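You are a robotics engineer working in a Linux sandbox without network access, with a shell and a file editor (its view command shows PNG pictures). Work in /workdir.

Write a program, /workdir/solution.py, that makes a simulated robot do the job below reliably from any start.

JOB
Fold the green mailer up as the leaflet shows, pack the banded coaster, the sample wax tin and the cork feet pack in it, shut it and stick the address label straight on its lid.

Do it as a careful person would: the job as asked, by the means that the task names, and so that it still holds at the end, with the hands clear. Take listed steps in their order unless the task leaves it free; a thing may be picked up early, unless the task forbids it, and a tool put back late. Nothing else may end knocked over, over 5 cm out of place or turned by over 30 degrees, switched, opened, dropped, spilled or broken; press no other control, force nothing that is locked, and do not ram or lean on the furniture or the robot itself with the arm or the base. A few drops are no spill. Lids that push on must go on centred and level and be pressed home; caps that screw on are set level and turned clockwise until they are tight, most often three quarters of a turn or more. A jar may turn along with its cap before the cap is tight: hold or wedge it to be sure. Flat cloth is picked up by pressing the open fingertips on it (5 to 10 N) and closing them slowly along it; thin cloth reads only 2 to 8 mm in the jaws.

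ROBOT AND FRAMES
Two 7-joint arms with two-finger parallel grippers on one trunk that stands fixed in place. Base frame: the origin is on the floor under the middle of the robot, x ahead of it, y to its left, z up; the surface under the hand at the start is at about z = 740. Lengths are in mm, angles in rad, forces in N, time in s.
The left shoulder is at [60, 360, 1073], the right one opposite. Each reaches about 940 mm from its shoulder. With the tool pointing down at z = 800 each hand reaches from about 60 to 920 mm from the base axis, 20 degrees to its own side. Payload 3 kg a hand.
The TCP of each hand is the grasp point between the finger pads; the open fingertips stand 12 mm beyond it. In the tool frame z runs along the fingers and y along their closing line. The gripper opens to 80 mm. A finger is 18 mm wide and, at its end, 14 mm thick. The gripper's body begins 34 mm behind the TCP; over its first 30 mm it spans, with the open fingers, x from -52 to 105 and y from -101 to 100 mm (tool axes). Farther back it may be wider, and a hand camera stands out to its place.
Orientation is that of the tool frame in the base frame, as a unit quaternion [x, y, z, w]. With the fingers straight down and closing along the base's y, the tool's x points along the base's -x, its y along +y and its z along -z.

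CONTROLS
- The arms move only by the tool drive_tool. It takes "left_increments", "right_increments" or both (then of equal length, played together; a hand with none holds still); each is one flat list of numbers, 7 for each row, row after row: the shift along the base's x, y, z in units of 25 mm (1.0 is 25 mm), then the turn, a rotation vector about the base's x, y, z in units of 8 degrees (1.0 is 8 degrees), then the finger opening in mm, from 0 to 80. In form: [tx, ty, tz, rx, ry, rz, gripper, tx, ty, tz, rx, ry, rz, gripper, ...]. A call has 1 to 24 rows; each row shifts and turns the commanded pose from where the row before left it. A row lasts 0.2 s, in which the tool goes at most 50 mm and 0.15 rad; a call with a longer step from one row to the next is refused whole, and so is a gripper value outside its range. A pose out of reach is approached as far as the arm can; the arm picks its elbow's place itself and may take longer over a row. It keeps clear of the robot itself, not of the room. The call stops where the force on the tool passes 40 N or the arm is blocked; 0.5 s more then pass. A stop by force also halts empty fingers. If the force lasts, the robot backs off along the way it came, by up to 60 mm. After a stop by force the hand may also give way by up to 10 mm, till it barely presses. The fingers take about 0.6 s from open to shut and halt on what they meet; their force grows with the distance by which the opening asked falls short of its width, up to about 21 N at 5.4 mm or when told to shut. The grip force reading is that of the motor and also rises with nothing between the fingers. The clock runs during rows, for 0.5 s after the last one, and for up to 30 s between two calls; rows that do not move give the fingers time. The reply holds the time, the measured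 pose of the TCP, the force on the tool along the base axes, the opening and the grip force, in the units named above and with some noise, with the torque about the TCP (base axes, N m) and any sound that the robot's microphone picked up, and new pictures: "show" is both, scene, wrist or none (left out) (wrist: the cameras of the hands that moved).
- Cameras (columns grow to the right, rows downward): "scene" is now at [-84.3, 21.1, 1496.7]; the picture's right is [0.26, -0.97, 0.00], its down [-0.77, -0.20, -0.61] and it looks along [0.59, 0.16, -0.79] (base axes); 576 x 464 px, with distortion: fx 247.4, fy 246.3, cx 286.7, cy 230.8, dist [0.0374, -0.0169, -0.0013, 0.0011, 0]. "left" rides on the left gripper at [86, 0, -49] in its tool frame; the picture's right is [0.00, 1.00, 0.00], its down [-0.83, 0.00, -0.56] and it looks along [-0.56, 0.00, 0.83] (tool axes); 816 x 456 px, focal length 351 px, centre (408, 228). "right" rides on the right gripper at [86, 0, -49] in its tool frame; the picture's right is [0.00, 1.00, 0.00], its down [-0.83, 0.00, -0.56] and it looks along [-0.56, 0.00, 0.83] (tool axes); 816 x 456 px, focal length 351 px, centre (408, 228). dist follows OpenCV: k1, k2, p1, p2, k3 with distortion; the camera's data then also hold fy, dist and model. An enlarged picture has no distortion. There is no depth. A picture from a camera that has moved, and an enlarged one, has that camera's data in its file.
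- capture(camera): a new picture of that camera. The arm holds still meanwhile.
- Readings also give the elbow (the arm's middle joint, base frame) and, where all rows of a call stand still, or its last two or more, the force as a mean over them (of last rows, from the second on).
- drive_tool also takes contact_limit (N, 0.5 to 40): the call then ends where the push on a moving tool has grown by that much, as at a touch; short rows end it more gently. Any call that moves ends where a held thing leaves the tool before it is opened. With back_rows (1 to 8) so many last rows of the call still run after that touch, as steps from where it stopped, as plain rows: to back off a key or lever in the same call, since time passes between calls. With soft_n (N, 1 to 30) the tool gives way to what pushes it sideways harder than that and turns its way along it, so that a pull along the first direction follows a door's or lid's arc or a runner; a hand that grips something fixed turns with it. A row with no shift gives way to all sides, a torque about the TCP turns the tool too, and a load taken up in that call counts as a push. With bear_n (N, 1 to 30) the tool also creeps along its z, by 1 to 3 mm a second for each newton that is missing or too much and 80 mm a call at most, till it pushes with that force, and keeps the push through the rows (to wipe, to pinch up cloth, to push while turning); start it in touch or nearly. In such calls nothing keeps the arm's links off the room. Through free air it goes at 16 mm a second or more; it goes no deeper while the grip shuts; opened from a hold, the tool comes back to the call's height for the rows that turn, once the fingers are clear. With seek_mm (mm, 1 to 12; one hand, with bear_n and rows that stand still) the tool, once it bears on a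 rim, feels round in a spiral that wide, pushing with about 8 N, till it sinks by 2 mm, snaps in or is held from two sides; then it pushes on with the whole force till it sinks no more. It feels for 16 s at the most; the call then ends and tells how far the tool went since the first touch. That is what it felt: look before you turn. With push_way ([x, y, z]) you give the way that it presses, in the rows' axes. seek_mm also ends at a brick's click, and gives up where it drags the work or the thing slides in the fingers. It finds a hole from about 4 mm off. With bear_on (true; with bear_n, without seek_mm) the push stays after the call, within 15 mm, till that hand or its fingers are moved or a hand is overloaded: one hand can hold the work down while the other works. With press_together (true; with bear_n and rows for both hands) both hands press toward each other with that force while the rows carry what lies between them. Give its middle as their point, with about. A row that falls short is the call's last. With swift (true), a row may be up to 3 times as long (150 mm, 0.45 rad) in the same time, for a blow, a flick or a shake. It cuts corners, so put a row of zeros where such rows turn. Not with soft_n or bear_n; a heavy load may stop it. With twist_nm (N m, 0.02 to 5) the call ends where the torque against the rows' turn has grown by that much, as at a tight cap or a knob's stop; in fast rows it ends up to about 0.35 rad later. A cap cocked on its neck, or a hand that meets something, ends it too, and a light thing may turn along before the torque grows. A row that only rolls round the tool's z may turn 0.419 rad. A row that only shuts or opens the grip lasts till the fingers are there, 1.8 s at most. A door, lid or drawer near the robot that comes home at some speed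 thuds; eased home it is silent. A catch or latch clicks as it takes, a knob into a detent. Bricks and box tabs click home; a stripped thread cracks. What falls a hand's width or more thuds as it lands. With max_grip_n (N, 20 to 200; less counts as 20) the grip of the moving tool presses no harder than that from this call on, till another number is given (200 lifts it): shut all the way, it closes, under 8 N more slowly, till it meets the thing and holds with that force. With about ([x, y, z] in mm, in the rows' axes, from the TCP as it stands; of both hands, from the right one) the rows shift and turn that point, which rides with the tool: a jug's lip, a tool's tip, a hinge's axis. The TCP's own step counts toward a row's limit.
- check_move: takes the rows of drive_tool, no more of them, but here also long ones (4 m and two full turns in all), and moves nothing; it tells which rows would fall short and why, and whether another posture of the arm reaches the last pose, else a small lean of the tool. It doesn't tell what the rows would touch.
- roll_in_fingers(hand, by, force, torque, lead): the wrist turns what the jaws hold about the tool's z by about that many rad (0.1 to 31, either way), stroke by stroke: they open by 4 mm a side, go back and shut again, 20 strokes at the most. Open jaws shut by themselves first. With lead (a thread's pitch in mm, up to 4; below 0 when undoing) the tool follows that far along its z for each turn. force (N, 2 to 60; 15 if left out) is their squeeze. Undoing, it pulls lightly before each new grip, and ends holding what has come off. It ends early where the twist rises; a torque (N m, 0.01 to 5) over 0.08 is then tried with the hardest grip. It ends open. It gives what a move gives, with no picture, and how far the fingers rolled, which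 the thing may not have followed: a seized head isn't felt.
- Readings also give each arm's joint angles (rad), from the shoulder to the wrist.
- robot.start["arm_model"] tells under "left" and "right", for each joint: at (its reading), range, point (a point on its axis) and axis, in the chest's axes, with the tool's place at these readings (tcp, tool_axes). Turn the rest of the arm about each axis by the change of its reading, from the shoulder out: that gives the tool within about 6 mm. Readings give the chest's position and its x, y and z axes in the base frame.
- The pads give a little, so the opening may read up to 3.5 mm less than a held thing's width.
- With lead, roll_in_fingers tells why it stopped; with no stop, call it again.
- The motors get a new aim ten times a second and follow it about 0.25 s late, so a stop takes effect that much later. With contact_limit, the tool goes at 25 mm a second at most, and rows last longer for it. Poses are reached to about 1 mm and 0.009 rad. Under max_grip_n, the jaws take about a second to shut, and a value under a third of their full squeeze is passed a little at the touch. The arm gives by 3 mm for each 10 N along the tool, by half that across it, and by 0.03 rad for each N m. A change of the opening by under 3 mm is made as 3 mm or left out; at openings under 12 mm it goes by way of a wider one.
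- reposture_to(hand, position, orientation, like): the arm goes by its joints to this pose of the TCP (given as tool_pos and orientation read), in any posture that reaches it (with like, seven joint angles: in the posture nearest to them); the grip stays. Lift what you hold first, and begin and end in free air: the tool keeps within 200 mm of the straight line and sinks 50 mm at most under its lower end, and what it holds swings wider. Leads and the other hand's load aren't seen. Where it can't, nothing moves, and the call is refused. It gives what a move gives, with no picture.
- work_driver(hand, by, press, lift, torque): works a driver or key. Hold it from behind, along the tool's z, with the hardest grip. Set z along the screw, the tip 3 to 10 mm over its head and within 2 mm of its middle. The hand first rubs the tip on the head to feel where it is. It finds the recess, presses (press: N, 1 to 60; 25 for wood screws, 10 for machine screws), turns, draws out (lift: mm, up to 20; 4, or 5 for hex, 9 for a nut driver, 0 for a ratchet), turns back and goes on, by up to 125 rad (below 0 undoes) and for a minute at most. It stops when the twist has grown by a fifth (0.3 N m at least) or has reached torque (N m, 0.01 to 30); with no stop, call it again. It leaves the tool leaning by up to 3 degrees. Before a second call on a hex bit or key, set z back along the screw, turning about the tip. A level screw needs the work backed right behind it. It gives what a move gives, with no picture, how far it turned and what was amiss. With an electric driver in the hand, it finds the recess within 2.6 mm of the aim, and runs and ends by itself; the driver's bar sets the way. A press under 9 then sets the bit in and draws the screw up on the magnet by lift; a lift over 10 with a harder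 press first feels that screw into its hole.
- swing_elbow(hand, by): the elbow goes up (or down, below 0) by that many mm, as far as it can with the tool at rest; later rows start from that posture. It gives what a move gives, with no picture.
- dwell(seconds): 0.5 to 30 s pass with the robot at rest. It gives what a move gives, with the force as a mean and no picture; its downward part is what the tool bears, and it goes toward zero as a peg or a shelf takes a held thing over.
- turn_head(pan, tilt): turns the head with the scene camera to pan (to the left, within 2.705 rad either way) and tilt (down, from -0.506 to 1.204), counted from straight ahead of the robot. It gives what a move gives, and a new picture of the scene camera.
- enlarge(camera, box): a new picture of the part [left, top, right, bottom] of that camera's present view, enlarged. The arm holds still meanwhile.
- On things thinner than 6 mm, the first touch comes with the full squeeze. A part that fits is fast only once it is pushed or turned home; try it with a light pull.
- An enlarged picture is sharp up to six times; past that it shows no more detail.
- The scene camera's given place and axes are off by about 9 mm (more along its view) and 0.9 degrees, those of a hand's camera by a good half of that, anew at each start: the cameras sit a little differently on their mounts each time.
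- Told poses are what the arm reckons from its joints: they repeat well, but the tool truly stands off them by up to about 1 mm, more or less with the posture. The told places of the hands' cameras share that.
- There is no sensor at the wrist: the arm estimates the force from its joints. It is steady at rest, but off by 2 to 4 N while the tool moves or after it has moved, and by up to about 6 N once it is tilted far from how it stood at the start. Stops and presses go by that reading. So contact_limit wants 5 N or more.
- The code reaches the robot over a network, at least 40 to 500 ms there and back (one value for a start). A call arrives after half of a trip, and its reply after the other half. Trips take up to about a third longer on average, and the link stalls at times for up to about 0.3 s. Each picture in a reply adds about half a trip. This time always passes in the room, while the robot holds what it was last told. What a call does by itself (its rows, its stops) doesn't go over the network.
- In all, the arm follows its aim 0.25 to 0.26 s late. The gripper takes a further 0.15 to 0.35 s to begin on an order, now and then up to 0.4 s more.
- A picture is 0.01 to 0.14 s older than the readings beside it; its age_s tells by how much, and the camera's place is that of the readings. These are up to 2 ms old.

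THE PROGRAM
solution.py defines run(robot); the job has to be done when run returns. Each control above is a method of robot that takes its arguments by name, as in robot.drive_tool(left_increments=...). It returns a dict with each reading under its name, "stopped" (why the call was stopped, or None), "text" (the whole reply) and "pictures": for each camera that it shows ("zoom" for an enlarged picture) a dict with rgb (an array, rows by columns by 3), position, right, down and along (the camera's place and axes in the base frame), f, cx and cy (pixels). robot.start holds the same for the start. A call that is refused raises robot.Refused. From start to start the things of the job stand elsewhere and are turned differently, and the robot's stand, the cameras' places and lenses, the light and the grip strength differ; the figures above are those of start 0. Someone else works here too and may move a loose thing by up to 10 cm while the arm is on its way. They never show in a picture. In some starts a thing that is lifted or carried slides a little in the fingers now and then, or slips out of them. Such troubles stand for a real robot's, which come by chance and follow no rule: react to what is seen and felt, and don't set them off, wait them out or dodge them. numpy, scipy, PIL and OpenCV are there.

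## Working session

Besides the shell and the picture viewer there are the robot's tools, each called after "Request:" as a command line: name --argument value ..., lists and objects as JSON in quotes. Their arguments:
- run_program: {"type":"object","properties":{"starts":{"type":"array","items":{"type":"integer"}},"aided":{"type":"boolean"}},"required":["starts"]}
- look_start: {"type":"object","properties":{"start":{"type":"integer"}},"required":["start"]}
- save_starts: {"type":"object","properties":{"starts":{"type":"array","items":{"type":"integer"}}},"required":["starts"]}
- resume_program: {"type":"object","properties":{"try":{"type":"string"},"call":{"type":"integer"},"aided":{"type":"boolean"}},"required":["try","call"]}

Start 0 reads:
time: 0.0
left_tool_pos: [423.9, 435.7, 1012.5]
left_orientation: [-0.001, 1.0, 0.0, 0.0]
left_contact_force: [0.0, 0.0, 0.0]
left_moment: [0.0, 0.0, 0.0]
left_grip_width: 79.9
left_grasp_force: 0.1
left_joint angles: [-0.239, -0.469, 0.035, 2.705, 0.021, 0.904, -0.22]
left_elbow: [-7.1, 341.1, 1392.0]
right_tool_pos: [482.3, 54.0, 1011.5]
right_orientation: [-0.002, 1.0, -0.001, 0.001]
right_contact_force: [0.0, 0.0, 0.0]
right_moment: [0.0, 0.0, 0.0]
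right_grip_width: 79.9
right_grasp_force: 0.0
right_joint angles: [0.698, 0.188, 0.082, 1.984, -0.021, 0.969, 0.787]
right_elbow: [163.1, -264.9, 1367.9]
chest position: [0.0, 0.2, 1073.0]
chest axes: [[1.0, 0.0, 0.0], [0.0, 1.0, 0.0], [0.0, 0.0, 1.0]]
head pan, tilt: [0.258, 0.916]
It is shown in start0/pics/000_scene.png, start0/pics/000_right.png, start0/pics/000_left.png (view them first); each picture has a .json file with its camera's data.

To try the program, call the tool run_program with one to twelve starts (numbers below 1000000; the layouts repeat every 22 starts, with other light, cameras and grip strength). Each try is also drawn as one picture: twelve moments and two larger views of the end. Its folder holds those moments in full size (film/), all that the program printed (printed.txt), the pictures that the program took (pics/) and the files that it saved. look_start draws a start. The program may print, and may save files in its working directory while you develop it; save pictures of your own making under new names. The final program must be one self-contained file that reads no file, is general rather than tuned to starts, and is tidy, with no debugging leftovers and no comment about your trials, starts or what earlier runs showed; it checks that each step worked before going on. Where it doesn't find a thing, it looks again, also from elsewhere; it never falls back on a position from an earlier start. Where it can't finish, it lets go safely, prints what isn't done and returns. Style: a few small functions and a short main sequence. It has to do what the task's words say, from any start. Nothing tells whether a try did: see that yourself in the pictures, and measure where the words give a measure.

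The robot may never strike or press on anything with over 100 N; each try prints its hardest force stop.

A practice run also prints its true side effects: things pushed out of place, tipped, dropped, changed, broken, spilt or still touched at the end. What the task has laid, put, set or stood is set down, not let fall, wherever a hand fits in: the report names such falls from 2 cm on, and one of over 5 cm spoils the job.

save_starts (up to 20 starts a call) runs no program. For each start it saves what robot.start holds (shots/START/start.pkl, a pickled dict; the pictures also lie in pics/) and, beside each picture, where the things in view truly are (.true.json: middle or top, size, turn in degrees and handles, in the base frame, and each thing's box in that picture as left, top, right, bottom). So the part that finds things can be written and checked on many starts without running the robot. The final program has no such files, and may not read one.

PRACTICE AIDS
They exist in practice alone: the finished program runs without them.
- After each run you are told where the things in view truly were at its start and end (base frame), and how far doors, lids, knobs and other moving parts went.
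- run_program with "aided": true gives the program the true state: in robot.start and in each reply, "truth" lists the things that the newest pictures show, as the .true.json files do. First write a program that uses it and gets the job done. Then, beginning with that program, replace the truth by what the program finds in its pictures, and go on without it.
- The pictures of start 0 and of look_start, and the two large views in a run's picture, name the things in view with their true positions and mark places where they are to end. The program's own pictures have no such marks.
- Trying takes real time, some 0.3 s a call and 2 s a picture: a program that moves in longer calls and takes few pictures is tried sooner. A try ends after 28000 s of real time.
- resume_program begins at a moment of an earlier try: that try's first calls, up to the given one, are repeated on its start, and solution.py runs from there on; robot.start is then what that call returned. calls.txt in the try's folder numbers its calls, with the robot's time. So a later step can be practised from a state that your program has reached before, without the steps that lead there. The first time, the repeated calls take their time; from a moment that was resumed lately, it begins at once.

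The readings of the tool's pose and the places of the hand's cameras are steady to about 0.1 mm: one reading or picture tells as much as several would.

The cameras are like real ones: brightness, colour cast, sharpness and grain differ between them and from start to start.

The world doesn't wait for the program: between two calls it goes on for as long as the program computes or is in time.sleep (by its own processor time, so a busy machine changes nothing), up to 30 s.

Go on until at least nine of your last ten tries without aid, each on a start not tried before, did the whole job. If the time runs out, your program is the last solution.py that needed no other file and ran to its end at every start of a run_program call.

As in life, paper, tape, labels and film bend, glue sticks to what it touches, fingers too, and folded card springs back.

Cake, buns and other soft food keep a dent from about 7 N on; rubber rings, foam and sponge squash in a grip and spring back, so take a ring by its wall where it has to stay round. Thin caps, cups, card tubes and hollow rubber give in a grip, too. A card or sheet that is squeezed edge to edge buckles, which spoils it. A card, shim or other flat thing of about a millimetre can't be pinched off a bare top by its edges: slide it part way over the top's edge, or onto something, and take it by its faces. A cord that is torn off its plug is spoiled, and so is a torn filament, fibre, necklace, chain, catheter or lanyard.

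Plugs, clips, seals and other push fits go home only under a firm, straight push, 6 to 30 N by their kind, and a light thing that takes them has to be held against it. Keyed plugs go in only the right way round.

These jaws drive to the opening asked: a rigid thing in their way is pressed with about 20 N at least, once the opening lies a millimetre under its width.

```bash
cd /workdir; ls -laR . | head -50; nproc; free -g; python3 --version; cat start0/pics/*.json
```

```text
.:
total 16
drwxr-xr-x  4 agent agent 4096 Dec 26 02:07 .
drwxr-xr-x 22 root  root  4096 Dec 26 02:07 ..
drwxr-xr-x  2 agent agent 4096 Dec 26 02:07 pics
drwxr-xr-x  3 agent agent 4096 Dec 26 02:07 start0

./pics:
total 8
drwxr-xr-x 2 agent agent 4096 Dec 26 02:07 .
drwxr-xr-x 4 agent agent 4096 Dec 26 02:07 ..

./start0:
total 12
drwxr-xr-x 3 agent agent 4096 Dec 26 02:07 .
drwxr-xr-x 4 agent agent 4096 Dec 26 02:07 ..
drwxr-xr-x 2 agent agent 4096 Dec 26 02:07 pics

./start0/pics:
total 1324
drwxr-xr-x 2 agent agent   4096 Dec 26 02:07 .
drwxr-xr-x 3 agent agent   4096 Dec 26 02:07 ..
-rw-r--r-- 1 agent agent    195 Jan  1  1970 000_left.json
-rw-r--r-- 1 agent agent 452222 Jan  1  1970 000_left.png
-rw-r--r-- 1 agent agent    193 Jan  1  1970 000_right.json
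-rw-r--r-- 1 agent agent 483344 Jan  1  1970 000_right.png
-rw-r--r-- 1 agent agent    274 Jan  1  1970 000_scene.json
-rw-r--r-- 1 agent agent 392901 Jan  1  1970 000_scene.png
2
               total        used        free      shared  buff/cache   available
Mem:               3           0           3           0           0           3
Swap:              0           0           0
Python 3.13.15
{"position": [337.4, 435.7, 1062.5], "right": [-0.0007, 1.0, -0.0007], "down": [0.8267, 0.0009, 0.5627], "along": [0.5627, -0.0002, -0.8267], "f": 351.1, "cx": 408.0, "cy": 228.0, "age_s": 0.048}{"position": [397.2, 54.4, 1061.0], "right": [-0.0033, 1.0, -0.0016], "down": [0.8257, 0.0037, 0.5642], "along": [0.5642, 0.0006, -0.8257], "f": 351.1, "cx": 408.0, "cy": 228.0, "age_s": 0.051}{"position": [-84.3, 21.1, 1496.7], "right": [0.2559, -0.9667, 0.0], "down": [-0.7665, -0.2029, -0.6093], "along": [0.5891, 0.1559, -0.7929], "f": 247.4, "cx": 286.7, "cy": 230.8, "fy": 246.3, "dist": [0.0374, -0.0169, -0.0013, 0.0011, 0], "model": "radial", "age_s": 0.047}
```

View /workdir/start0/pics/000_scene.png

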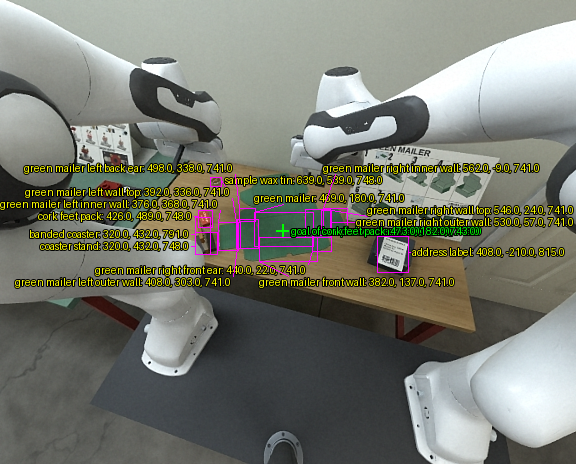

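View /workdir/start0/pics/000_right.png

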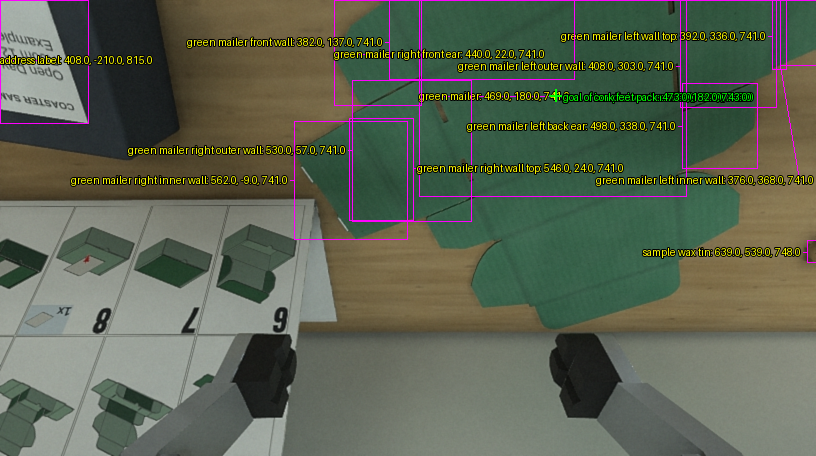

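View /workdir/start0/pics/000_left.png

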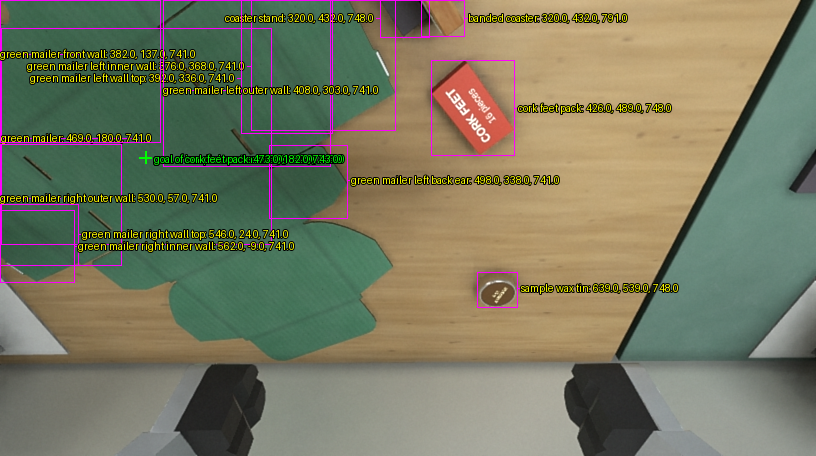

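Request:
save_starts --starts '[0,1,2,3,4,5,6,7,8,9,10,11]'

```text
shots/0: start.pkl, pics/000_scene.true.json, pics/000_right.true.json, pics/000_left.true.json
shots/1: start.pkl, pics/000_scene.true.json, pics/000_right.true.json, pics/000_left.true.json
shots/2: start.pkl, pics/000_scene.true.json, pics/000_right.true.json, pics/000_left.true.json
shots/3: start.pkl, pics/000_scene.true.json, pics/000_right.true.json, pics/000_left.true.json
shots/4: start.pkl, pics/000_scene.true.json, pics/000_right.true.json, pics/000_left.true.json
shots/5: start.pkl, pics/000_scene.true.json, pics/000_right.true.json, pics/000_left.true.json
shots/6: start.pkl, pics/000_scene.true.json, pics/000_right.true.json, pics/000_left.true.json
shots/7: start.pkl, pics/000_scene.true.json, pics/000_right.true.json, pics/000_left.true.json
shots/8: start.pkl, pics/000_scene.true.json, pics/000_right.true.json, pics/000_left.true.json
shots/9: start.pkl, pics/000_scene.true.json, pics/000_right.true.json, pics/000_left.true.json
shots/10: start.pkl, pics/000_scene.true.json, pics/000_right.true.json, pics/000_left.true.json
shots/11: start.pkl, pics/000_scene.true.json, pics/000_right.true.json, pics/000_left.true.json
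```

```bash
cd /workdir; ls -R shots/0; cat shots/0/pics/000_scene.true.json; echo; python3 -c "
import pickle
d=pickle.load(open('shots/0/start.pkl','rb'))
for k,v in d.items():
    if k=='pictures':
        for c,p in v.items(): print(c,{a:(b if a!='rgb' else b.shape) for a,b in p.items()})
    else: print(k,':',v)
"; pip list 2>/dev/null
```

```text
shots/0:
pics
start.pkl

shots/0/pics:
000_left.json
000_left.png
000_left.true.json
000_right.json
000_right.png
000_right.true.json
000_scene.json
000_scene.png
000_scene.true.json
{"time_s": 0.0, "things": [{"name": "green mailer", "centre": [469.0, 180.0, 741.0], "size": [206.0, 128.0, 3.0], "yaw": -64.0, "tilt": 0, "foot_top_z": [740.0, 743.0], "box": [254, 212, 313, 246]}, {"name": "banded coaster", "centre": [320.0, 432.0, 791.0], "size": [95.0, 95.0, 12.0], "yaw": -90.0, "tilt": 90, "foot_top_z": [744.0, 839.0], "box": [195, 217, 210, 254]}, {"name": "green mailer inside", "top": [473.0, 182.0, 743.0], "size": [162.0, 101.0], "yaw": -64.0}, {"name": "sample wax tin", "centre": [639.0, 539.0, 748.0], "size": [44.0, 44.0, 16.0], "yaw": -21.0, "tilt": 0, "foot_top_z": [740.0, 756.0], "box": [210, 177, 221, 186]}, {"name": "cork feet pack", "centre": [426.0, 489.0, 748.0], "size": [70.0, 36.0, 16.0], "yaw": -139.0, "tilt": 0, "foot_top_z": [740.0, 756.0], "box": [198, 210, 212, 227]}, {"name": "address label", "centre": [408.0, -210.0, 815.0], "size": [76.0, 114.0, 0.0], "yaw": -100.0, "tilt": 0, "foot_top_z": [814.0, 816.0], "box": [377, 236, 408, 272]}, {"name": "green mailer right outer wall", "centre": [530.0, 57.0, 741.0], "moves": "turns", "axis": [-0.9, -0.44, 0.0], "pivot": [515.0, 87.0, 741.0], "now": 0.0, "shut_open": [90.0, 0.0], "box": [305, 209, 330, 237]}, {"name": "green mailer right front ear", "centre":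 [440.0, 22.0, 741.0], "handles": [[454.0, 3.0, 741.0]], "moves": "turns", "axis": [-0.9, -0.44, 0.0], "pivot": [425.0, 47.0, 741.0], "now": -0.0, "shut_open": [90.0, 0.0], "box": [312, 235, 331, 251]}, {"name": "green mailer right wall top", "centre": [546.0, 24.0, 741.0], "moves": "turns", "axis": [-0.9, -0.44, 0.0], "pivot": [544.0, 27.0, 741.0], "now": 0.0, "shut_open": [90.0, 0.0], "box": [321, 210, 331, 233]}, {"name": "green mailer left inner wall", "centre": [376.0, 368.0, 741.0], "handles": [[365.0, 391.0, 741.0]], "moves": "turns", "axis": [0.9, 0.44, 0.0], "pivot": [390.0, 339.0, 741.0], "now": 0.0, "shut_open": [90.0, 0.0], "box": [218, 222, 238, 250]}, {"name": "coaster stand", "centre": [320.0, 432.0, 748.0], "size": [60.0, 80.0, 16.0], "yaw": -54.0, "tilt": 0, "foot_top_z": [740.0, 756.0], "box": [195, 232, 217, 254]}, {"name": "green mailer right inner wall", "centre": [562.0, -9.0, 741.0], "handles": [[573.0, -31.0, 741.0]], "moves": "turns", "axis": [-0.9, -0.44, 0.0], "pivot": [547.0, 21.0, 741.0], "now": 0.0, "shut_open": [90.0, 0.0], "box": [323, 208, 347, 233]}, {"name": "green mailer left wall top", "centre": [392.0, 336.0, 741.0], "moves": "turns", "axis": [0.9, 0.44, 0.0], "pivot": [393.0, 332.0, 741.0], "now": 0.0, "shut_open": [90.0, 0.0], "box": [236, 222, 240, 248]}, {"name": "green mailer left back ear", "centre": [498.0, 338.0, 741.0], "handles": [[484.0, 357.0, 741.0]], "moves": "turns", "axis": [0.9, 0.44, 0.0], "pivot": [513.0, 313.0, 741.0], "now": 0.0, "shut_open": [90.0, 0.0], "box": [239, 208, 255, 221]}, {"name": "green mailer front wall", "centre": [382.0, 137.0, 741.0], "moves": "turns", "axis": [-0.44, 0.9, 0.0], "pivot": [412.0, 151.0, 741.0], "now": 0.0, "shut_open": [90.0, 0.0], "box": [259, 237, 317, 261]}, {"name": "green mailer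 left outer wall", "centre": [408.0, 303.0, 741.0], "moves": "turns", "axis": [0.9, 0.44, 0.0], "pivot": [423.0, 272.0, 741.0], "now": 0.0, "shut_open": [90.0, 0.0], "box": [237, 219, 258, 248]}]}
stopped : None
text : time: 0.0
left_tool_pos: [423.9, 435.7, 1012.5]
left_orientation: [-0.001, 1.0, 0.0, 0.0]
left_contact_force: [0.0, 0.0, 0.0]
left_moment: [0.0, 0.0, 0.0]
left_grip_width: 79.9
left_grasp_force: 0.1
left_joint angles: [-0.239, -0.469, 0.035, 2.705, 0.021, 0.904, -0.22]
left_elbow: [-7.1, 341.1, 1392.0]
right_tool_pos: [482.3, 54.0, 1011.5]
right_orientation: [-0.002, 1.0, -0.001, 0.001]
right_contact_force: [0.0, 0.0, 0.0]
right_moment: [0.0, 0.0, 0.0]
right_grip_width: 79.9
right_grasp_force: 0.0
right_joint angles: [0.698, 0.188, 0.082, 1.984, -0.021, 0.969, 0.787]
right_elbow: [163.1, -264.9, 1367.9]
chest position: [0.0, 0.2, 1073.0]
chest axes: [[1.0, 0.0, 0.0], [0.0, 1.0, 0.0], [0.0, 0.0, 1.0]]
head pan, tilt: [0.258, 0.916]
time : 0.0
left_tool_pos : [423.9, 435.7, 1012.5]
left_orientation : [-0.001, 1.0, 0.0, 0.0]
left_contact_force : [0.0, 0.0, 0.0]
left_moment : [0.0, 0.0, 0.0]
left_grip_width : 79.9
left_grasp_force : 0.1
left_joint angles : [-0.239, -0.469, 0.035, 2.705, 0.021, 0.904, -0.22]
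left_elbow : [-7.1, 341.1, 1392.0]
right_tool_pos : [482.3, 54.0, 1011.5]
right_orientation : [-0.002, 1.0, -0.001, 0.001]
right_contact_force : [0.0, 0.0, 0.0]
right_moment : [0.0, 0.0, 0.0]
right_grip_width : 79.9
right_grasp_force : 0.0
right_joint angles : [0.698, 0.188, 0.082, 1.984, -0.021, 0.969, 0.787]
right_elbow : [163.1, -264.9, 1367.9]
chest position : [0.0, 0.2, 1073.0]
chest axes : [[1.0, 0.0, 0.0], [0.0, 1.0, 0.0], [0.0, 0.0, 1.0]]
head pan, tilt : [0.258, 0.916]
scene {'position': array([ -84.3,   21.1, 1496.7]), 'right': array([ 0.2559, -0.9667,  0.    ]), 'down': array([-0.7665, -0.2029, -0.6093]), 'along': array([ 0.5891,  0.1559, -0.7929]), 'f': 247.4, 'cx': 286.7, 'cy': 230.8, 'fy': 246.3, 'dist': array([ 0.0374, -0.0169, -0.0013,  0.0011,  0.    ]), 'model': 'radial', 'age_s': 0.047, 'rgb': (464, 576, 3)}
right {'position': array([ 397.2,   54.4, 1061. ]), 'right': array([-0.0033,  1.    , -0.0016]), 'down': array([0.8257, 0.0037, 0.5642]), 'along': array([ 5.642e-01,  6.000e-04, -8.257e-01]), 'f': 351.1, 'cx': 408.0, 'cy': 228.0, 'age_s': 0.051, 'rgb': (456, 816, 3)}
left {'position': array([ 337.4,  435.7, 1062.5]), 'right': array([-7.e-04,  1.e+00, -7.e-04]), 'down': array([0.8267, 0.0009, 0.5627]), 'along': array([ 5.627e-01, -2.000e-04, -8.267e-01]), 'f': 351.1, 'cx': 408.0, 'cy': 228.0, 'age_s': 0.048, 'rgb': (456, 816, 3)}
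arm_model : {'left': {'at': [-0.23998, -0.46914, 0.03508, 2.70578, 0.02059, 0.90495, -0.22009], 'range': [[-2.86234, 2.86234], [-1.72788, 1.72788], [-2.86234, 2.86234], [0.10472, 3.03687], [-2.86234, 2.86234], [-0.57596, 3.12414], [-3.64774, 2.07694]], 'point': [[60.0, 360.0, 0.0], [60.0, 360.0, 0.0], [-78.8, 326.0, 281.9], [-6.6, 340.7, 319.1], [338.0, 416.5, 146.7], [338.0, 416.5, 146.7], [423.9, 435.8, 39.7]], 'axis': [[0.0, 0.0, -1.0], [-0.2377, 0.9713, 0.0], [0.4391, 0.1074, -0.892], [-0.2071, 0.9782, 0.0159], [-0.7671, -0.1724, 0.6179], [-0.2195, 0.9756, -0.0003], [0.0001, 0.0003, 1.0]], 'slides': [False, False, False, False, False, False, False], 'tcp': [423.8, 435.7, -60.3], 'tool_axes': [[-1.0, -0.0013, 0.0001], [-0.0013, 1.0, -0.0003], [-0.0001, -0.0003, -1.0]]}, 'right': {'at': [0.69761, 0.18867, 0.08203, 1.98461, -0.02094, 0.96866, 0.78645], 'range': [[-2.86234, 2.86234], [-1.72788, 1.72788], [-2.86234, 2.86234], [0.10472, 3.03687], [-2.86234, 2.86234], [-0.57596, 3.12414], [-3.64774, 2.07694]], 'point': [[60.0, -360.0, 0.0], [60.0, -360.0, 0.0], [105.4, -321.9, 310.4], [163.0, -264.9, 295.0], [420.0, -8.2, 145.6], [420.0, -8.2, 145.6], [482.2, 54.2, 38.6]], 'axis': [[0.0, 0.0, 1.0], [-0.6424, 0.7664, 0.0], [0.1437, 0.1205, 0.9823], [-0.7019, 0.7121, 0.0154], [0.5809, 0.5849, -0.5661], [-0.7104, 0.7038, -0.0019], [0.0017, -0.001, -1.0]], 'slides': [False, False, False, False, False, False, False], 'tcp': [482.3, 54.1, -61.4], 'tool_axes': [[-1.0, -0.0036, -0.0017], [-0.0036, 1.0, -0.001], [0.0017, -0.001, -1.0]]}}
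```

```bash
cd /workdir; python3 -c "
import json,glob
for s in range(12):
    seen={}
    for f in glob.glob(f'shots/{s}/pics/*.true.json'):
        for t in json.load(open(f))['things']: seen[t['name']]=t
    print('---',s)
    for n,t in sorted(seen.items()):
        if 'moves' in t and s>0: continue
        print('  ',{k:v for k,v in t.items() if k!='box'})
"
python3 -c "
from PIL import Image
W=Image.new('RGB',(576*3,464*4))
for s in range(12):
    W.paste(Image.open(f'shots/{s}/pics/000_scene.png'),((s%3)*576,(s//3)*464))
W.save('pics/m_scene.png')
"; python3 -c "import cv2,scipy,numpy;print(cv2.__version__,scipy.__version__,numpy.__version__)"; python3 -c "import matplotlib; print(matplotlib.__version__)"; python3 -c "import mujoco"
```

```text
--- 0
   {'name': 'address label', 'centre': [408.0, -210.0, 815.0], 'size': [76.0, 114.0, 0.0], 'yaw': -100.0, 'tilt': 0, 'foot_top_z': [814.0, 816.0]}
   {'name': 'banded coaster', 'centre': [320.0, 432.0, 791.0], 'size': [95.0, 95.0, 12.0], 'yaw': -90.0, 'tilt': 90, 'foot_top_z': [744.0, 839.0]}
   {'name': 'coaster stand', 'centre': [320.0, 432.0, 748.0], 'size': [60.0, 80.0, 16.0], 'yaw': -54.0, 'tilt': 0, 'foot_top_z': [740.0, 756.0]}
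   {'name': 'cork feet pack', 'centre': [426.0, 489.0, 748.0], 'size': [70.0, 36.0, 16.0], 'yaw': -139.0, 'tilt': 0, 'foot_top_z': [740.0, 756.0]}
   {'name': 'green mailer', 'centre': [469.0, 180.0, 741.0], 'size': [206.0, 128.0, 3.0], 'yaw': -64.0, 'tilt': 0, 'foot_top_z': [740.0, 743.0]}
   {'name': 'green mailer front wall', 'centre': [382.0, 137.0, 741.0], 'moves': 'turns', 'axis': [-0.44, 0.9, 0.0], 'pivot': [412.0, 151.0, 741.0], 'now': 0.0, 'shut_open': [90.0, 0.0]}
   {'name': 'green mailer inside', 'top': [473.0, 182.0, 743.0], 'size': [162.0, 101.0], 'yaw': -64.0}
   {'name': 'green mailer left back ear', 'centre': [498.0, 338.0, 741.0], 'handles': [[484.0, 357.0, 741.0]], 'moves': 'turns', 'axis': [0.9, 0.44, 0.0], 'pivot': [513.0, 313.0, 741.0], 'now': 0.0, 'shut_open': [90.0, 0.0]}
   {'name': 'green mailer left inner wall', 'centre': [376.0, 368.0, 741.0], 'handles': [[365.0, 391.0, 741.0]], 'moves': 'turns', 'axis': [0.9, 0.44, 0.0], 'pivot': [390.0, 339.0, 741.0], 'now': 0.0, 'shut_open': [90.0, 0.0]}
   {'name': 'green mailer left outer wall', 'centre': [408.0, 303.0, 741.0], 'moves': 'turns', 'axis': [0.9, 0.44, 0.0], 'pivot': [423.0, 272.0, 741.0], 'now': 0.0, 'shut_open': [90.0, 0.0]}
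   {'name': 'green mailer left wall top', 'centre': [392.0, 336.0, 741.0], 'moves': 'turns', 'axis': [0.9, 0.44, 0.0], 'pivot': [393.0, 332.0, 741.0], 'now': 0.0, 'shut_open': [90.0, 0.0]}
   {'name': 'green mailer right front ear', 'centre': [440.0, 22.0, 741.0], 'handles': [[454.0, 3.0, 741.0]], 'moves': 'turns', 'axis': [-0.9, -0.44, 0.0], 'pivot': [425.0, 47.0, 741.0], 'now': -0.0, 'shut_open': [90.0, 0.0]}
   {'name': 'green mailer right inner wall', 'centre': [562.0, -9.0, 741.0], 'handles': [[573.0, -31.0, 741.0]], 'moves': 'turns', 'axis': [-0.9, -0.44, 0.0], 'pivot': [547.0, 21.0, 741.0], 'now': 0.0, 'shut_open': [90.0, 0.0]}
   {'name': 'green mailer right outer wall', 'centre': [530.0, 57.0, 741.0], 'moves': 'turns', 'axis': [-0.9, -0.44, 0.0], 'pivot': [515.0, 87.0, 741.0], 'now': 0.0, 'shut_open': [90.0, 0.0]}
   {'name': 'green mailer right wall top', 'centre': [546.0, 24.0, 741.0], 'moves': 'turns', 'axis': [-0.9, -0.44, 0.0], 'pivot': [544.0, 27.0, 741.0], 'now': 0.0, 'shut_open': [90.0, 0.0]}
   {'name': 'sample wax tin', 'centre': [639.0, 539.0, 748.0], 'size': [44.0, 44.0, 16.0], 'yaw': -21.0, 'tilt': 0, 'foot_top_z': [740.0, 756.0]}
--- 1
   {'name': 'address label', 'centre': [426.0, -325.0, 815.0], 'size': [76.0, 114.0, 0.0], 'yaw': -77.0, 'tilt': 0, 'foot_top_z': [814.0, 816.0]}
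   {'name': 'banded coaster', 'centre': [322.0, 318.0, 791.0], 'size': [95.0, 95.0, 12.0], 'yaw': -90.0, 'tilt': 90, 'foot_top_z': [744.0, 839.0]}
   {'name': 'coaster stand', 'centre': [322.0, 318.0, 748.0], 'size': [60.0, 80.0, 16.0], 'yaw': -80.0, 'tilt': 0, 'foot_top_z': [740.0, 756.0]}
   {'name': 'cork feet pack', 'centre': [503.0, 432.0, 748.0], 'size': [70.0, 36.0, 16.0], 'yaw': 126.0, 'tilt': 0, 'foot_top_z': [740.0, 756.0]}
   {'name': 'green mailer', 'centre': [410.0, 85.0, 741.0], 'size': [206.0, 128.0, 3.0], 'yaw': -99.0, 'tilt': 0, 'foot_top_z': [740.0, 743.0]}
   {'name': 'green mailer inside', 'top': [414.0, 84.0, 743.0], 'size': [162.0, 101.0], 'yaw': -99.0}
   {'name': 'mailer leaflet', 'centre': [650.0, -335.0, 873.0], 'size': [420.0, 193.0, 265.0], 'yaw': -94.0, 'tilt': 0, 'foot_top_z': [740.0, 1005.0]}
   {'name': 'sample wax tin', 'centre': [341.0, 425.0, 748.0], 'size': [44.0, 44.0, 16.0], 'yaw': -175.0, 'tilt': 0, 'foot_top_z': [740.0, 756.0]}
--- 2
   {'name': 'address label', 'centre': [445.0, -299.0, 815.0], 'size': [76.0, 114.0, 0.0], 'yaw': -97.0, 'tilt': 0, 'foot_top_z': [814.0, 816.0]}
   {'name': 'banded coaster', 'centre': [525.0, 348.0, 791.0], 'size': [95.0, 95.0, 12.0], 'yaw': -90.0, 'tilt': 90, 'foot_top_z': [744.0, 839.0]}
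   {'name': 'coaster stand', 'centre': [525.0, 348.0, 748.0], 'size': [60.0, 80.0, 16.0], 'yaw': -113.0, 'tilt': 0, 'foot_top_z': [740.0, 756.0]}
   {'name': 'cork feet pack', 'centre': [572.0, 501.0, 748.0], 'size': [70.0, 36.0, 16.0], 'yaw': 42.0, 'tilt': 0, 'foot_top_z': [740.0, 756.0]}
   {'name': 'green mailer', 'centre': [491.0, 54.0, 741.0], 'size': [206.0, 128.0, 3.0], 'yaw': -98.0, 'tilt': 0, 'foot_top_z': [740.0, 743.0]}
   {'name': 'green mailer inside', 'top': [495.0, 53.0, 743.0], 'size': [162.0, 101.0], 'yaw': -98.0}
   {'name': 'sample wax tin', 'centre': [662.0, 256.0, 748.0], 'size': [44.0, 44.0, 16.0], 'yaw': -100.0, 'tilt': 0, 'foot_top_z': [740.0, 756.0]}
--- 3
   {'name': 'address label', 'centre': [555.0, -417.0, 815.0], 'size': [76.0, 114.0, 0.0], 'yaw': -112.0, 'tilt': 0, 'foot_top_z': [814.0, 816.0]}
   {'name': 'banded coaster', 'centre': [434.0, 243.0, 791.0], 'size': [95.0, 95.0, 12.0], 'yaw': -90.0, 'tilt': 90, 'foot_top_z': [744.0, 839.0]}
   {'name': 'coaster stand', 'centre': [434.0, 243.0, 748.0], 'size': [60.0, 80.0, 16.0], 'yaw': -110.0, 'tilt': 0, 'foot_top_z': [740.0, 756.0]}
   {'name': 'cork feet pack', 'centre': [631.0, 312.0, 748.0], 'size': [70.0, 36.0, 16.0], 'yaw': -113.0, 'tilt': 0, 'foot_top_z': [740.0, 756.0]}
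   {'name': 'green mailer', 'centre': [497.0, -46.0, 741.0], 'size': [206.0, 128.0, 3.0], 'yaw': -65.0, 'tilt': 0, 'foot_top_z': [740.0, 743.0]}
   {'name': 'green mailer inside', 'top': [500.0, -44.0, 743.0], 'size': [162.0, 101.0], 'yaw': -65.0}
   {'name': 'label feeder', 'centre': [579.0, -427.0, 777.0], 'size': [120.0, 118.0, 75.0], 'yaw': -112.0, 'tilt': 0, 'foot_top_z': [740.0, 815.0]}
   {'name': 'sample wax tin', 'centre': [462.0, 342.0, 748.0], 'size': [44.0, 44.0, 16.0], 'yaw': -66.0, 'tilt': 0, 'foot_top_z': [740.0, 756.0]}
--- 4
   {'name': 'address label', 'centre': [443.0, -343.0, 815.0], 'size': [76.0, 114.0, 0.0], 'yaw': -120.0, 'tilt': 0, 'foot_top_z': [814.0, 816.0]}
   {'name': 'banded coaster', 'centre': [392.0, 388.0, 791.0], 'size': [95.0, 95.0, 12.0], 'yaw': -90.0, 'tilt': 90, 'foot_top_z': [744.0, 839.0]}
   {'name': 'coaster stand', 'centre': [392.0, 388.0, 748.0], 'size': [60.0, 80.0, 16.0], 'yaw': -64.0, 'tilt': 0, 'foot_top_z': [740.0, 756.0]}
   {'name': 'cork feet pack', 'centre': [515.0, 297.0, 748.0], 'size': [70.0, 36.0, 16.0], 'yaw': 0.0, 'tilt': 0, 'foot_top_z': [740.0, 756.0]}
   {'name': 'green mailer', 'centre': [387.0, 52.0, 741.0], 'size': [206.0, 128.0, 3.0], 'yaw': -81.0, 'tilt': 0, 'foot_top_z': [740.0, 743.0]}
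   {'name': 'green mailer inside', 'top': [391.0, 53.0, 743.0], 'size': [162.0, 101.0], 'yaw': -81.0}
   {'name': 'sample wax tin', 'centre': [553.0, 413.0, 748.0], 'size': [44.0, 44.0, 16.0], 'yaw': 11.0, 'tilt': 0, 'foot_top_z': [740.0, 756.0]}
--- 5
   {'name': 'address label', 'centre': [499.0, -471.0, 815.0], 'size': [76.0, 114.0, 0.0], 'yaw': -102.0, 'tilt': 0, 'foot_top_z': [814.0, 816.0]}
   {'name': 'banded coaster', 'centre': [553.0, 321.0, 791.0], 'size': [95.0, 95.0, 12.0], 'yaw': -90.0, 'tilt': 90, 'foot_top_z': [744.0, 839.0]}
   {'name': 'coaster stand', 'centre': [553.0, 321.0, 748.0], 'size': [60.0, 80.0, 16.0], 'yaw': -91.0, 'tilt': 0, 'foot_top_z': [740.0, 756.0]}
   {'name': 'cork feet pack', 'centre': [635.0, 195.0, 748.0], 'size': [70.0, 36.0, 16.0], 'yaw': -90.0, 'tilt': 0, 'foot_top_z': [740.0, 756.0]}
   {'name': 'green mailer', 'centre': [527.0, -107.0, 741.0], 'size': [206.0, 128.0, 3.0], 'yaw': -69.0, 'tilt': 0, 'foot_top_z': [740.0, 743.0]}
   {'name': 'green mailer inside', 'top': [531.0, -106.0, 743.0], 'size': [162.0, 101.0], 'yaw': -69.0}
   {'name': 'sample wax tin', 'centre': [553.0, 146.0, 748.0], 'size': [44.0, 44.0, 16.0], 'yaw': 117.0, 'tilt': 0, 'foot_top_z': [740.0, 756.0]}
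--- 6
   {'name': 'address label', 'centre': [445.0, -346.0, 815.0], 'size': [76.0, 114.0, 0.0], 'yaw': -95.0, 'tilt': 0, 'foot_top_z': [814.0, 816.0]}
   {'name': 'banded coaster', 'centre': [441.0, 392.0, 791.0], 'size': [95.0, 95.0, 12.0], 'yaw': 0.0, 'tilt': 90, 'foot_top_z': [744.0, 839.0]}
   {'name': 'coaster stand', 'centre': [441.0, 392.0, 748.0], 'size': [60.0, 80.0, 16.0], 'yaw': -77.0, 'tilt': 0, 'foot_top_z': [740.0, 756.0]}
   {'name': 'cork feet pack', 'centre': [730.0, 258.0, 748.0], 'size': [70.0, 36.0, 16.0], 'yaw': -16.0, 'tilt': 0, 'foot_top_z': [740.0, 756.0]}
   {'name': 'green mailer', 'centre': [411.0, 77.0, 741.0], 'size': [206.0, 128.0, 3.0], 'yaw': -110.0, 'tilt': 0, 'foot_top_z': [740.0, 743.0]}
   {'name': 'green mailer inside', 'top': [414.0, 76.0, 743.0], 'size': [162.0, 101.0], 'yaw': -110.0}
   {'name': 'sample wax tin', 'centre': [311.0, 281.0, 748.0], 'size': [44.0, 44.0, 16.0], 'yaw': 62.0, 'tilt': 0, 'foot_top_z': [740.0, 756.0]}
--- 7
   {'name': 'address label', 'centre': [499.0, -302.0, 815.0], 'size': [76.0, 114.0, 0.0], 'yaw': -59.0, 'tilt': 0, 'foot_top_z': [814.0, 816.0]}
   {'name': 'banded coaster', 'centre': [512.0, 380.0, 791.0], 'size': [95.0, 95.0, 12.0], 'yaw': -90.0, 'tilt': 90, 'foot_top_z': [744.0, 839.0]}
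   {'name': 'coaster stand', 'centre': [512.0, 380.0, 748.0], 'size': [60.0, 80.0, 16.0], 'yaw': -91.0, 'tilt': 0, 'foot_top_z': [740.0, 756.0]}
   {'name': 'cork feet pack', 'centre': [472.0, 540.0, 748.0], 'size': [70.0, 36.0, 16.0], 'yaw': 27.0, 'tilt': 0, 'foot_top_z': [740.0, 756.0]}
   {'name': 'green mailer', 'centre': [489.0, 59.0, 741.0], 'size': [206.0, 128.0, 3.0], 'yaw': -64.0, 'tilt': 0, 'foot_top_z': [740.0, 743.0]}
   {'name': 'green mailer inside', 'top': [492.0, 61.0, 743.0], 'size': [162.0, 101.0], 'yaw': -64.0}
   {'name': 'label feeder', 'centre': [522.0, -289.0, 777.0], 'size': [120.0, 118.0, 75.0], 'yaw': -59.0, 'tilt': 0, 'foot_top_z': [740.0, 815.0]}
   {'name': 'sample wax tin', 'centre': [748.0, 360.0, 748.0], 'size': [44.0, 44.0, 16.0], 'yaw': -171.0, 'tilt': 0, 'foot_top_z': [740.0, 756.0]}
--- 8
   {'name': 'address label', 'centre': [443.0, -394.0, 815.0], 'size': [76.0, 114.0, 0.0], 'yaw': -124.0, 'tilt': 0, 'foot_top_z': [814.0, 816.0]}
   {'name': 'banded coaster', 'centre': [477.0, 285.0, 791.0], 'size': [95.0, 95.0, 12.0], 'yaw': 0.0, 'tilt': 90, 'foot_top_z': [744.0, 839.0]}
   {'name': 'coaster stand', 'centre': [477.0, 285.0, 748.0], 'size': [60.0, 80.0, 16.0], 'yaw': -102.0, 'tilt': 0, 'foot_top_z': [740.0, 756.0]}
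   {'name': 'cork feet pack', 'centre': [812.0, 240.0, 748.0], 'size': [70.0, 36.0, 16.0], 'yaw': 109.0, 'tilt': 0, 'foot_top_z': [740.0, 756.0]}
   {'name': 'green mailer', 'centre': [521.0, -11.0, 741.0], 'size': [206.0, 128.0, 3.0], 'yaw': -75.0, 'tilt': 0, 'foot_top_z': [740.0, 743.0]}
   {'name': 'green mailer inside', 'top': [524.0, -10.0, 743.0], 'size': [162.0, 101.0], 'yaw': -75.0}
   {'name': 'mailer leaflet', 'centre': [757.0, -406.0, 873.0], 'size': [420.0, 193.0, 265.0], 'yaw': -93.0, 'tilt': 0, 'foot_top_z': [740.0, 1005.0]}
   {'name': 'sample wax tin', 'centre': [613.0, 237.0, 748.0], 'size': [44.0, 44.0, 16.0], 'yaw': -112.0, 'tilt': 0, 'foot_top_z': [740.0, 756.0]}
--- 9
   {'name': 'address label', 'centre': [516.0, -325.0, 815.0], 'size': [76.0, 114.0, 0.0], 'yaw': -77.0, 'tilt': 0, 'foot_top_z': [814.0, 816.0]}
   {'name': 'banded coaster', 'centre': [400.0, 398.0, 791.0], 'size': [95.0, 95.0, 12.0], 'yaw': -90.0, 'tilt': 90, 'foot_top_z': [744.0, 839.0]}
   {'name': 'coaster stand', 'centre': [400.0, 398.0, 748.0], 'size': [60.0, 80.0, 16.0], 'yaw': -97.0, 'tilt': 0, 'foot_top_z': [740.0, 756.0]}
   {'name': 'cork feet pack', 'centre': [719.0, 389.0, 748.0], 'size': [70.0, 36.0, 16.0], 'yaw': 110.0, 'tilt': 0, 'foot_top_z': [740.0, 756.0]}
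   {'name': 'green mailer', 'centre': [404.0, 36.0, 741.0], 'size': [206.0, 128.0, 3.0], 'yaw': -80.0, 'tilt': 0, 'foot_top_z': [740.0, 743.0]}
   {'name': 'green mailer inside', 'top': [408.0, 37.0, 743.0], 'size': [162.0, 101.0], 'yaw': -80.0}
   {'name': 'sample wax tin', 'centre': [706.0, 224.0, 748.0], 'size': [44.0, 44.0, 16.0], 'yaw': 0.0, 'tilt': 0, 'foot_top_z': [740.0, 756.0]}
--- 10
   {'name': 'address label', 'centre': [527.0, -386.0, 815.0], 'size': [76.0, 114.0, 0.0], 'yaw': -78.0, 'tilt': 0, 'foot_top_z': [814.0, 816.0]}
   {'name': 'banded coaster', 'centre': [490.0, 275.0, 791.0], 'size': [95.0, 95.0, 12.0], 'yaw': -90.0, 'tilt': 90, 'foot_top_z': [744.0, 839.0]}
   {'name': 'coaster stand', 'centre': [490.0, 275.0, 748.0], 'size': [60.0, 80.0, 16.0], 'yaw': -84.0, 'tilt': 0, 'foot_top_z': [740.0, 756.0]}
   {'name': 'cork feet pack', 'centre': [725.0, 265.0, 748.0], 'size': [70.0, 36.0, 16.0], 'yaw': -153.0, 'tilt': 0, 'foot_top_z': [740.0, 756.0]}
   {'name': 'green mailer', 'centre': [556.0, -48.0, 741.0], 'size': [206.0, 128.0, 3.0], 'yaw': -72.0, 'tilt': 0, 'foot_top_z': [740.0, 743.0]}
   {'name': 'green mailer inside', 'top': [560.0, -47.0, 743.0], 'size': [162.0, 101.0], 'yaw': -72.0}
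   {'name': 'label feeder', 'centre': [552.0, -380.0, 777.0], 'size': [120.0, 118.0, 75.0], 'yaw': -78.0, 'tilt': 0, 'foot_top_z': [740.0, 815.0]}
   {'name': 'sample wax tin', 'centre': [720.0, 340.0, 748.0], 'size': [44.0, 44.0, 16.0], 'yaw': 175.0, 'tilt': 0, 'foot_top_z': [740.0, 756.0]}
--- 11
   {'name': 'address label', 'centre': [531.0, -405.0, 815.0], 'size': [76.0, 114.0, 0.0], 'yaw': -114.0, 'tilt': 0, 'foot_top_z': [814.0, 816.0]}
   {'name': 'banded coaster', 'centre': [560.0, 291.0, 791.0], 'size': [95.0, 95.0, 12.0], 'yaw': -90.0, 'tilt': 90, 'foot_top_z': [744.0, 839.0]}
   {'name': 'coaster stand', 'centre': [560.0, 291.0, 748.0], 'size': [60.0, 80.0, 16.0], 'yaw': -66.0, 'tilt': 0, 'foot_top_z': [740.0, 756.0]}
   {'name': 'cork feet pack', 'centre': [837.0, 168.0, 748.0], 'size': [70.0, 36.0, 16.0], 'yaw': -4.0, 'tilt': 0, 'foot_top_z': [740.0, 756.0]}
   {'name': 'green mailer', 'centre': [512.0, -67.0, 741.0], 'size': [206.0, 128.0, 3.0], 'yaw': -75.0, 'tilt': 0, 'foot_top_z': [740.0, 743.0]}
   {'name': 'green mailer inside', 'top': [516.0, -66.0, 743.0], 'size': [162.0, 101.0], 'yaw': -75.0}
   {'name': 'label feeder', 'centre': [555.0, -416.0, 777.0], 'size': [120.0, 118.0, 75.0], 'yaw': -114.0, 'tilt': 0, 'foot_top_z': [740.0, 815.0]}
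   {'name': 'sample wax tin', 'centre': [700.0, 229.0, 748.0], 'size': [44.0, 44.0, 16.0], 'yaw': 117.0, 'tilt': 0, 'foot_top_z': [740.0, 756.0]}
4.12.0 1.16.1 2.3.5Traceback (most recent call last):
  File "<string>", line 1, in <module>
    import matplotlib; print(matplotlib.__version__)
    ^^^^^^^^^^^^^^^^^
ModuleNotFoundError: No module named 'matplotlib'
```

View /workdir/pics/m_scene.png

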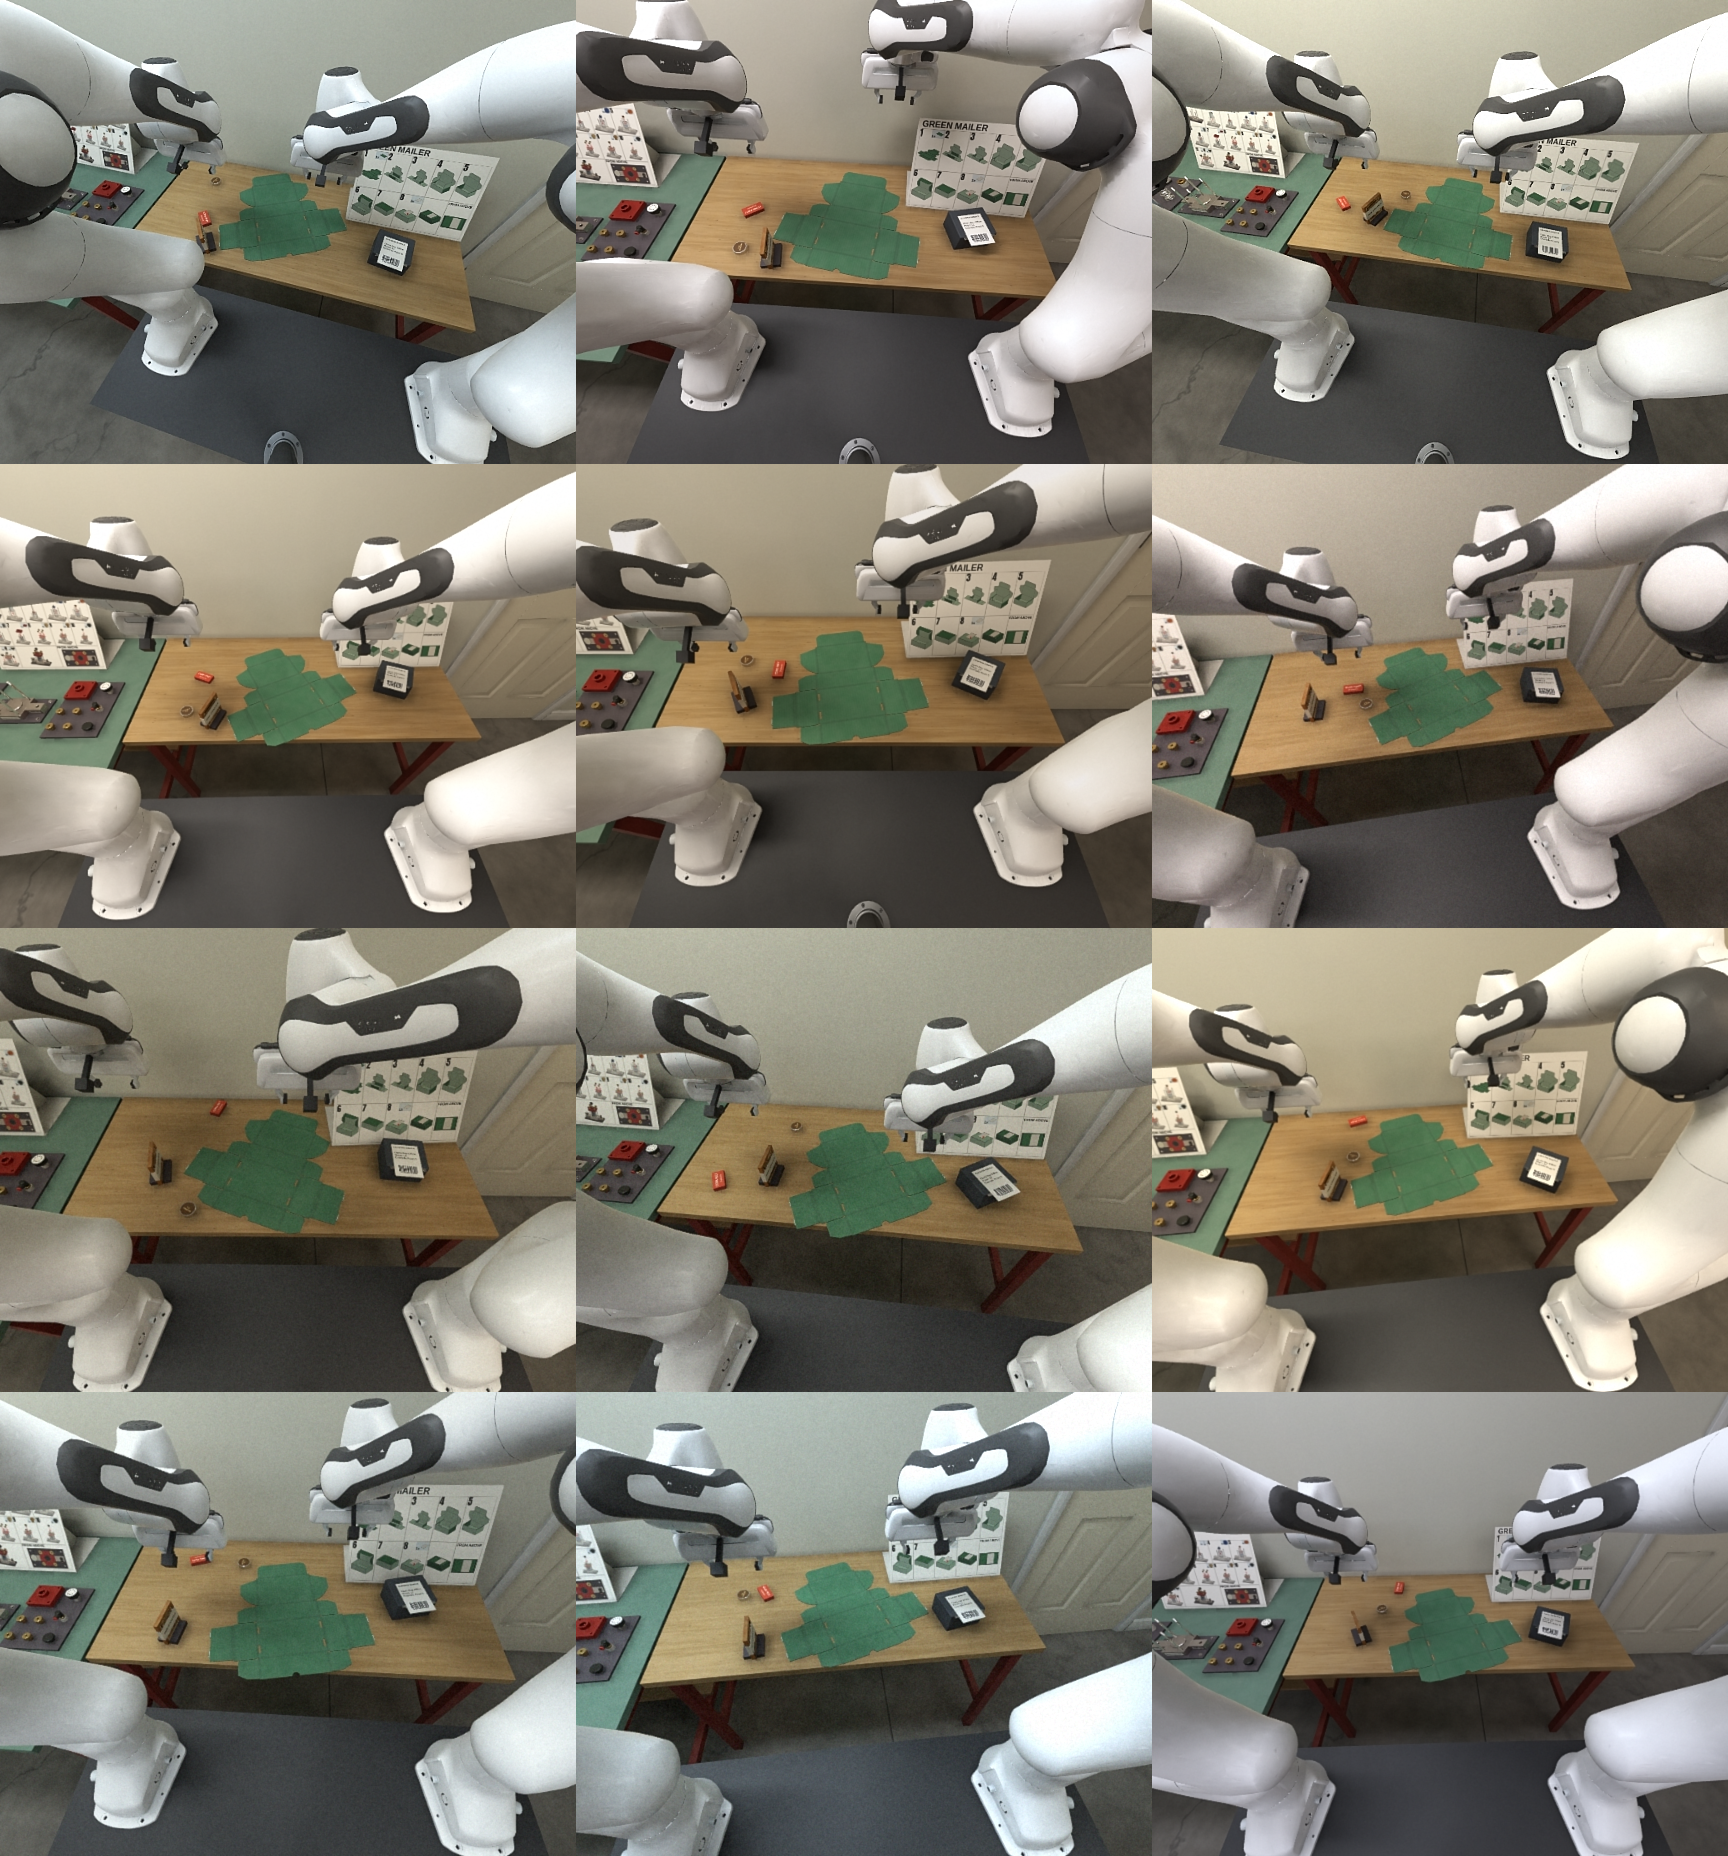

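```bash
cd /workdir; cat > solution.py <<'EOF'
import numpy as np
from PIL import Image
def run(robot):
    def z(name, box, cam='scene'):
        r = robot.enlarge(camera=cam, box=box)
        Image.fromarray(r['pictures']['zoom']['rgb']).save(name+'.png')
        print(name, r['pictures']['zoom']['rgb'].shape, r['text'])
        return r
    z('leaf', [325,112,470,222])
    z('leafA', [330,118,405,175])
    z('leafB', [385,122,465,182])
    z('leafC', [328,160,403,217])
    z('leafD', [385,165,460,222])
    r=z('mailer', [190,160,350,290])
    print(r.get('truth'))
    z('feeder', [360,195,430,260])
    z('coaster', [150,195,220,275])
EOF
```

```text
(no output)
```

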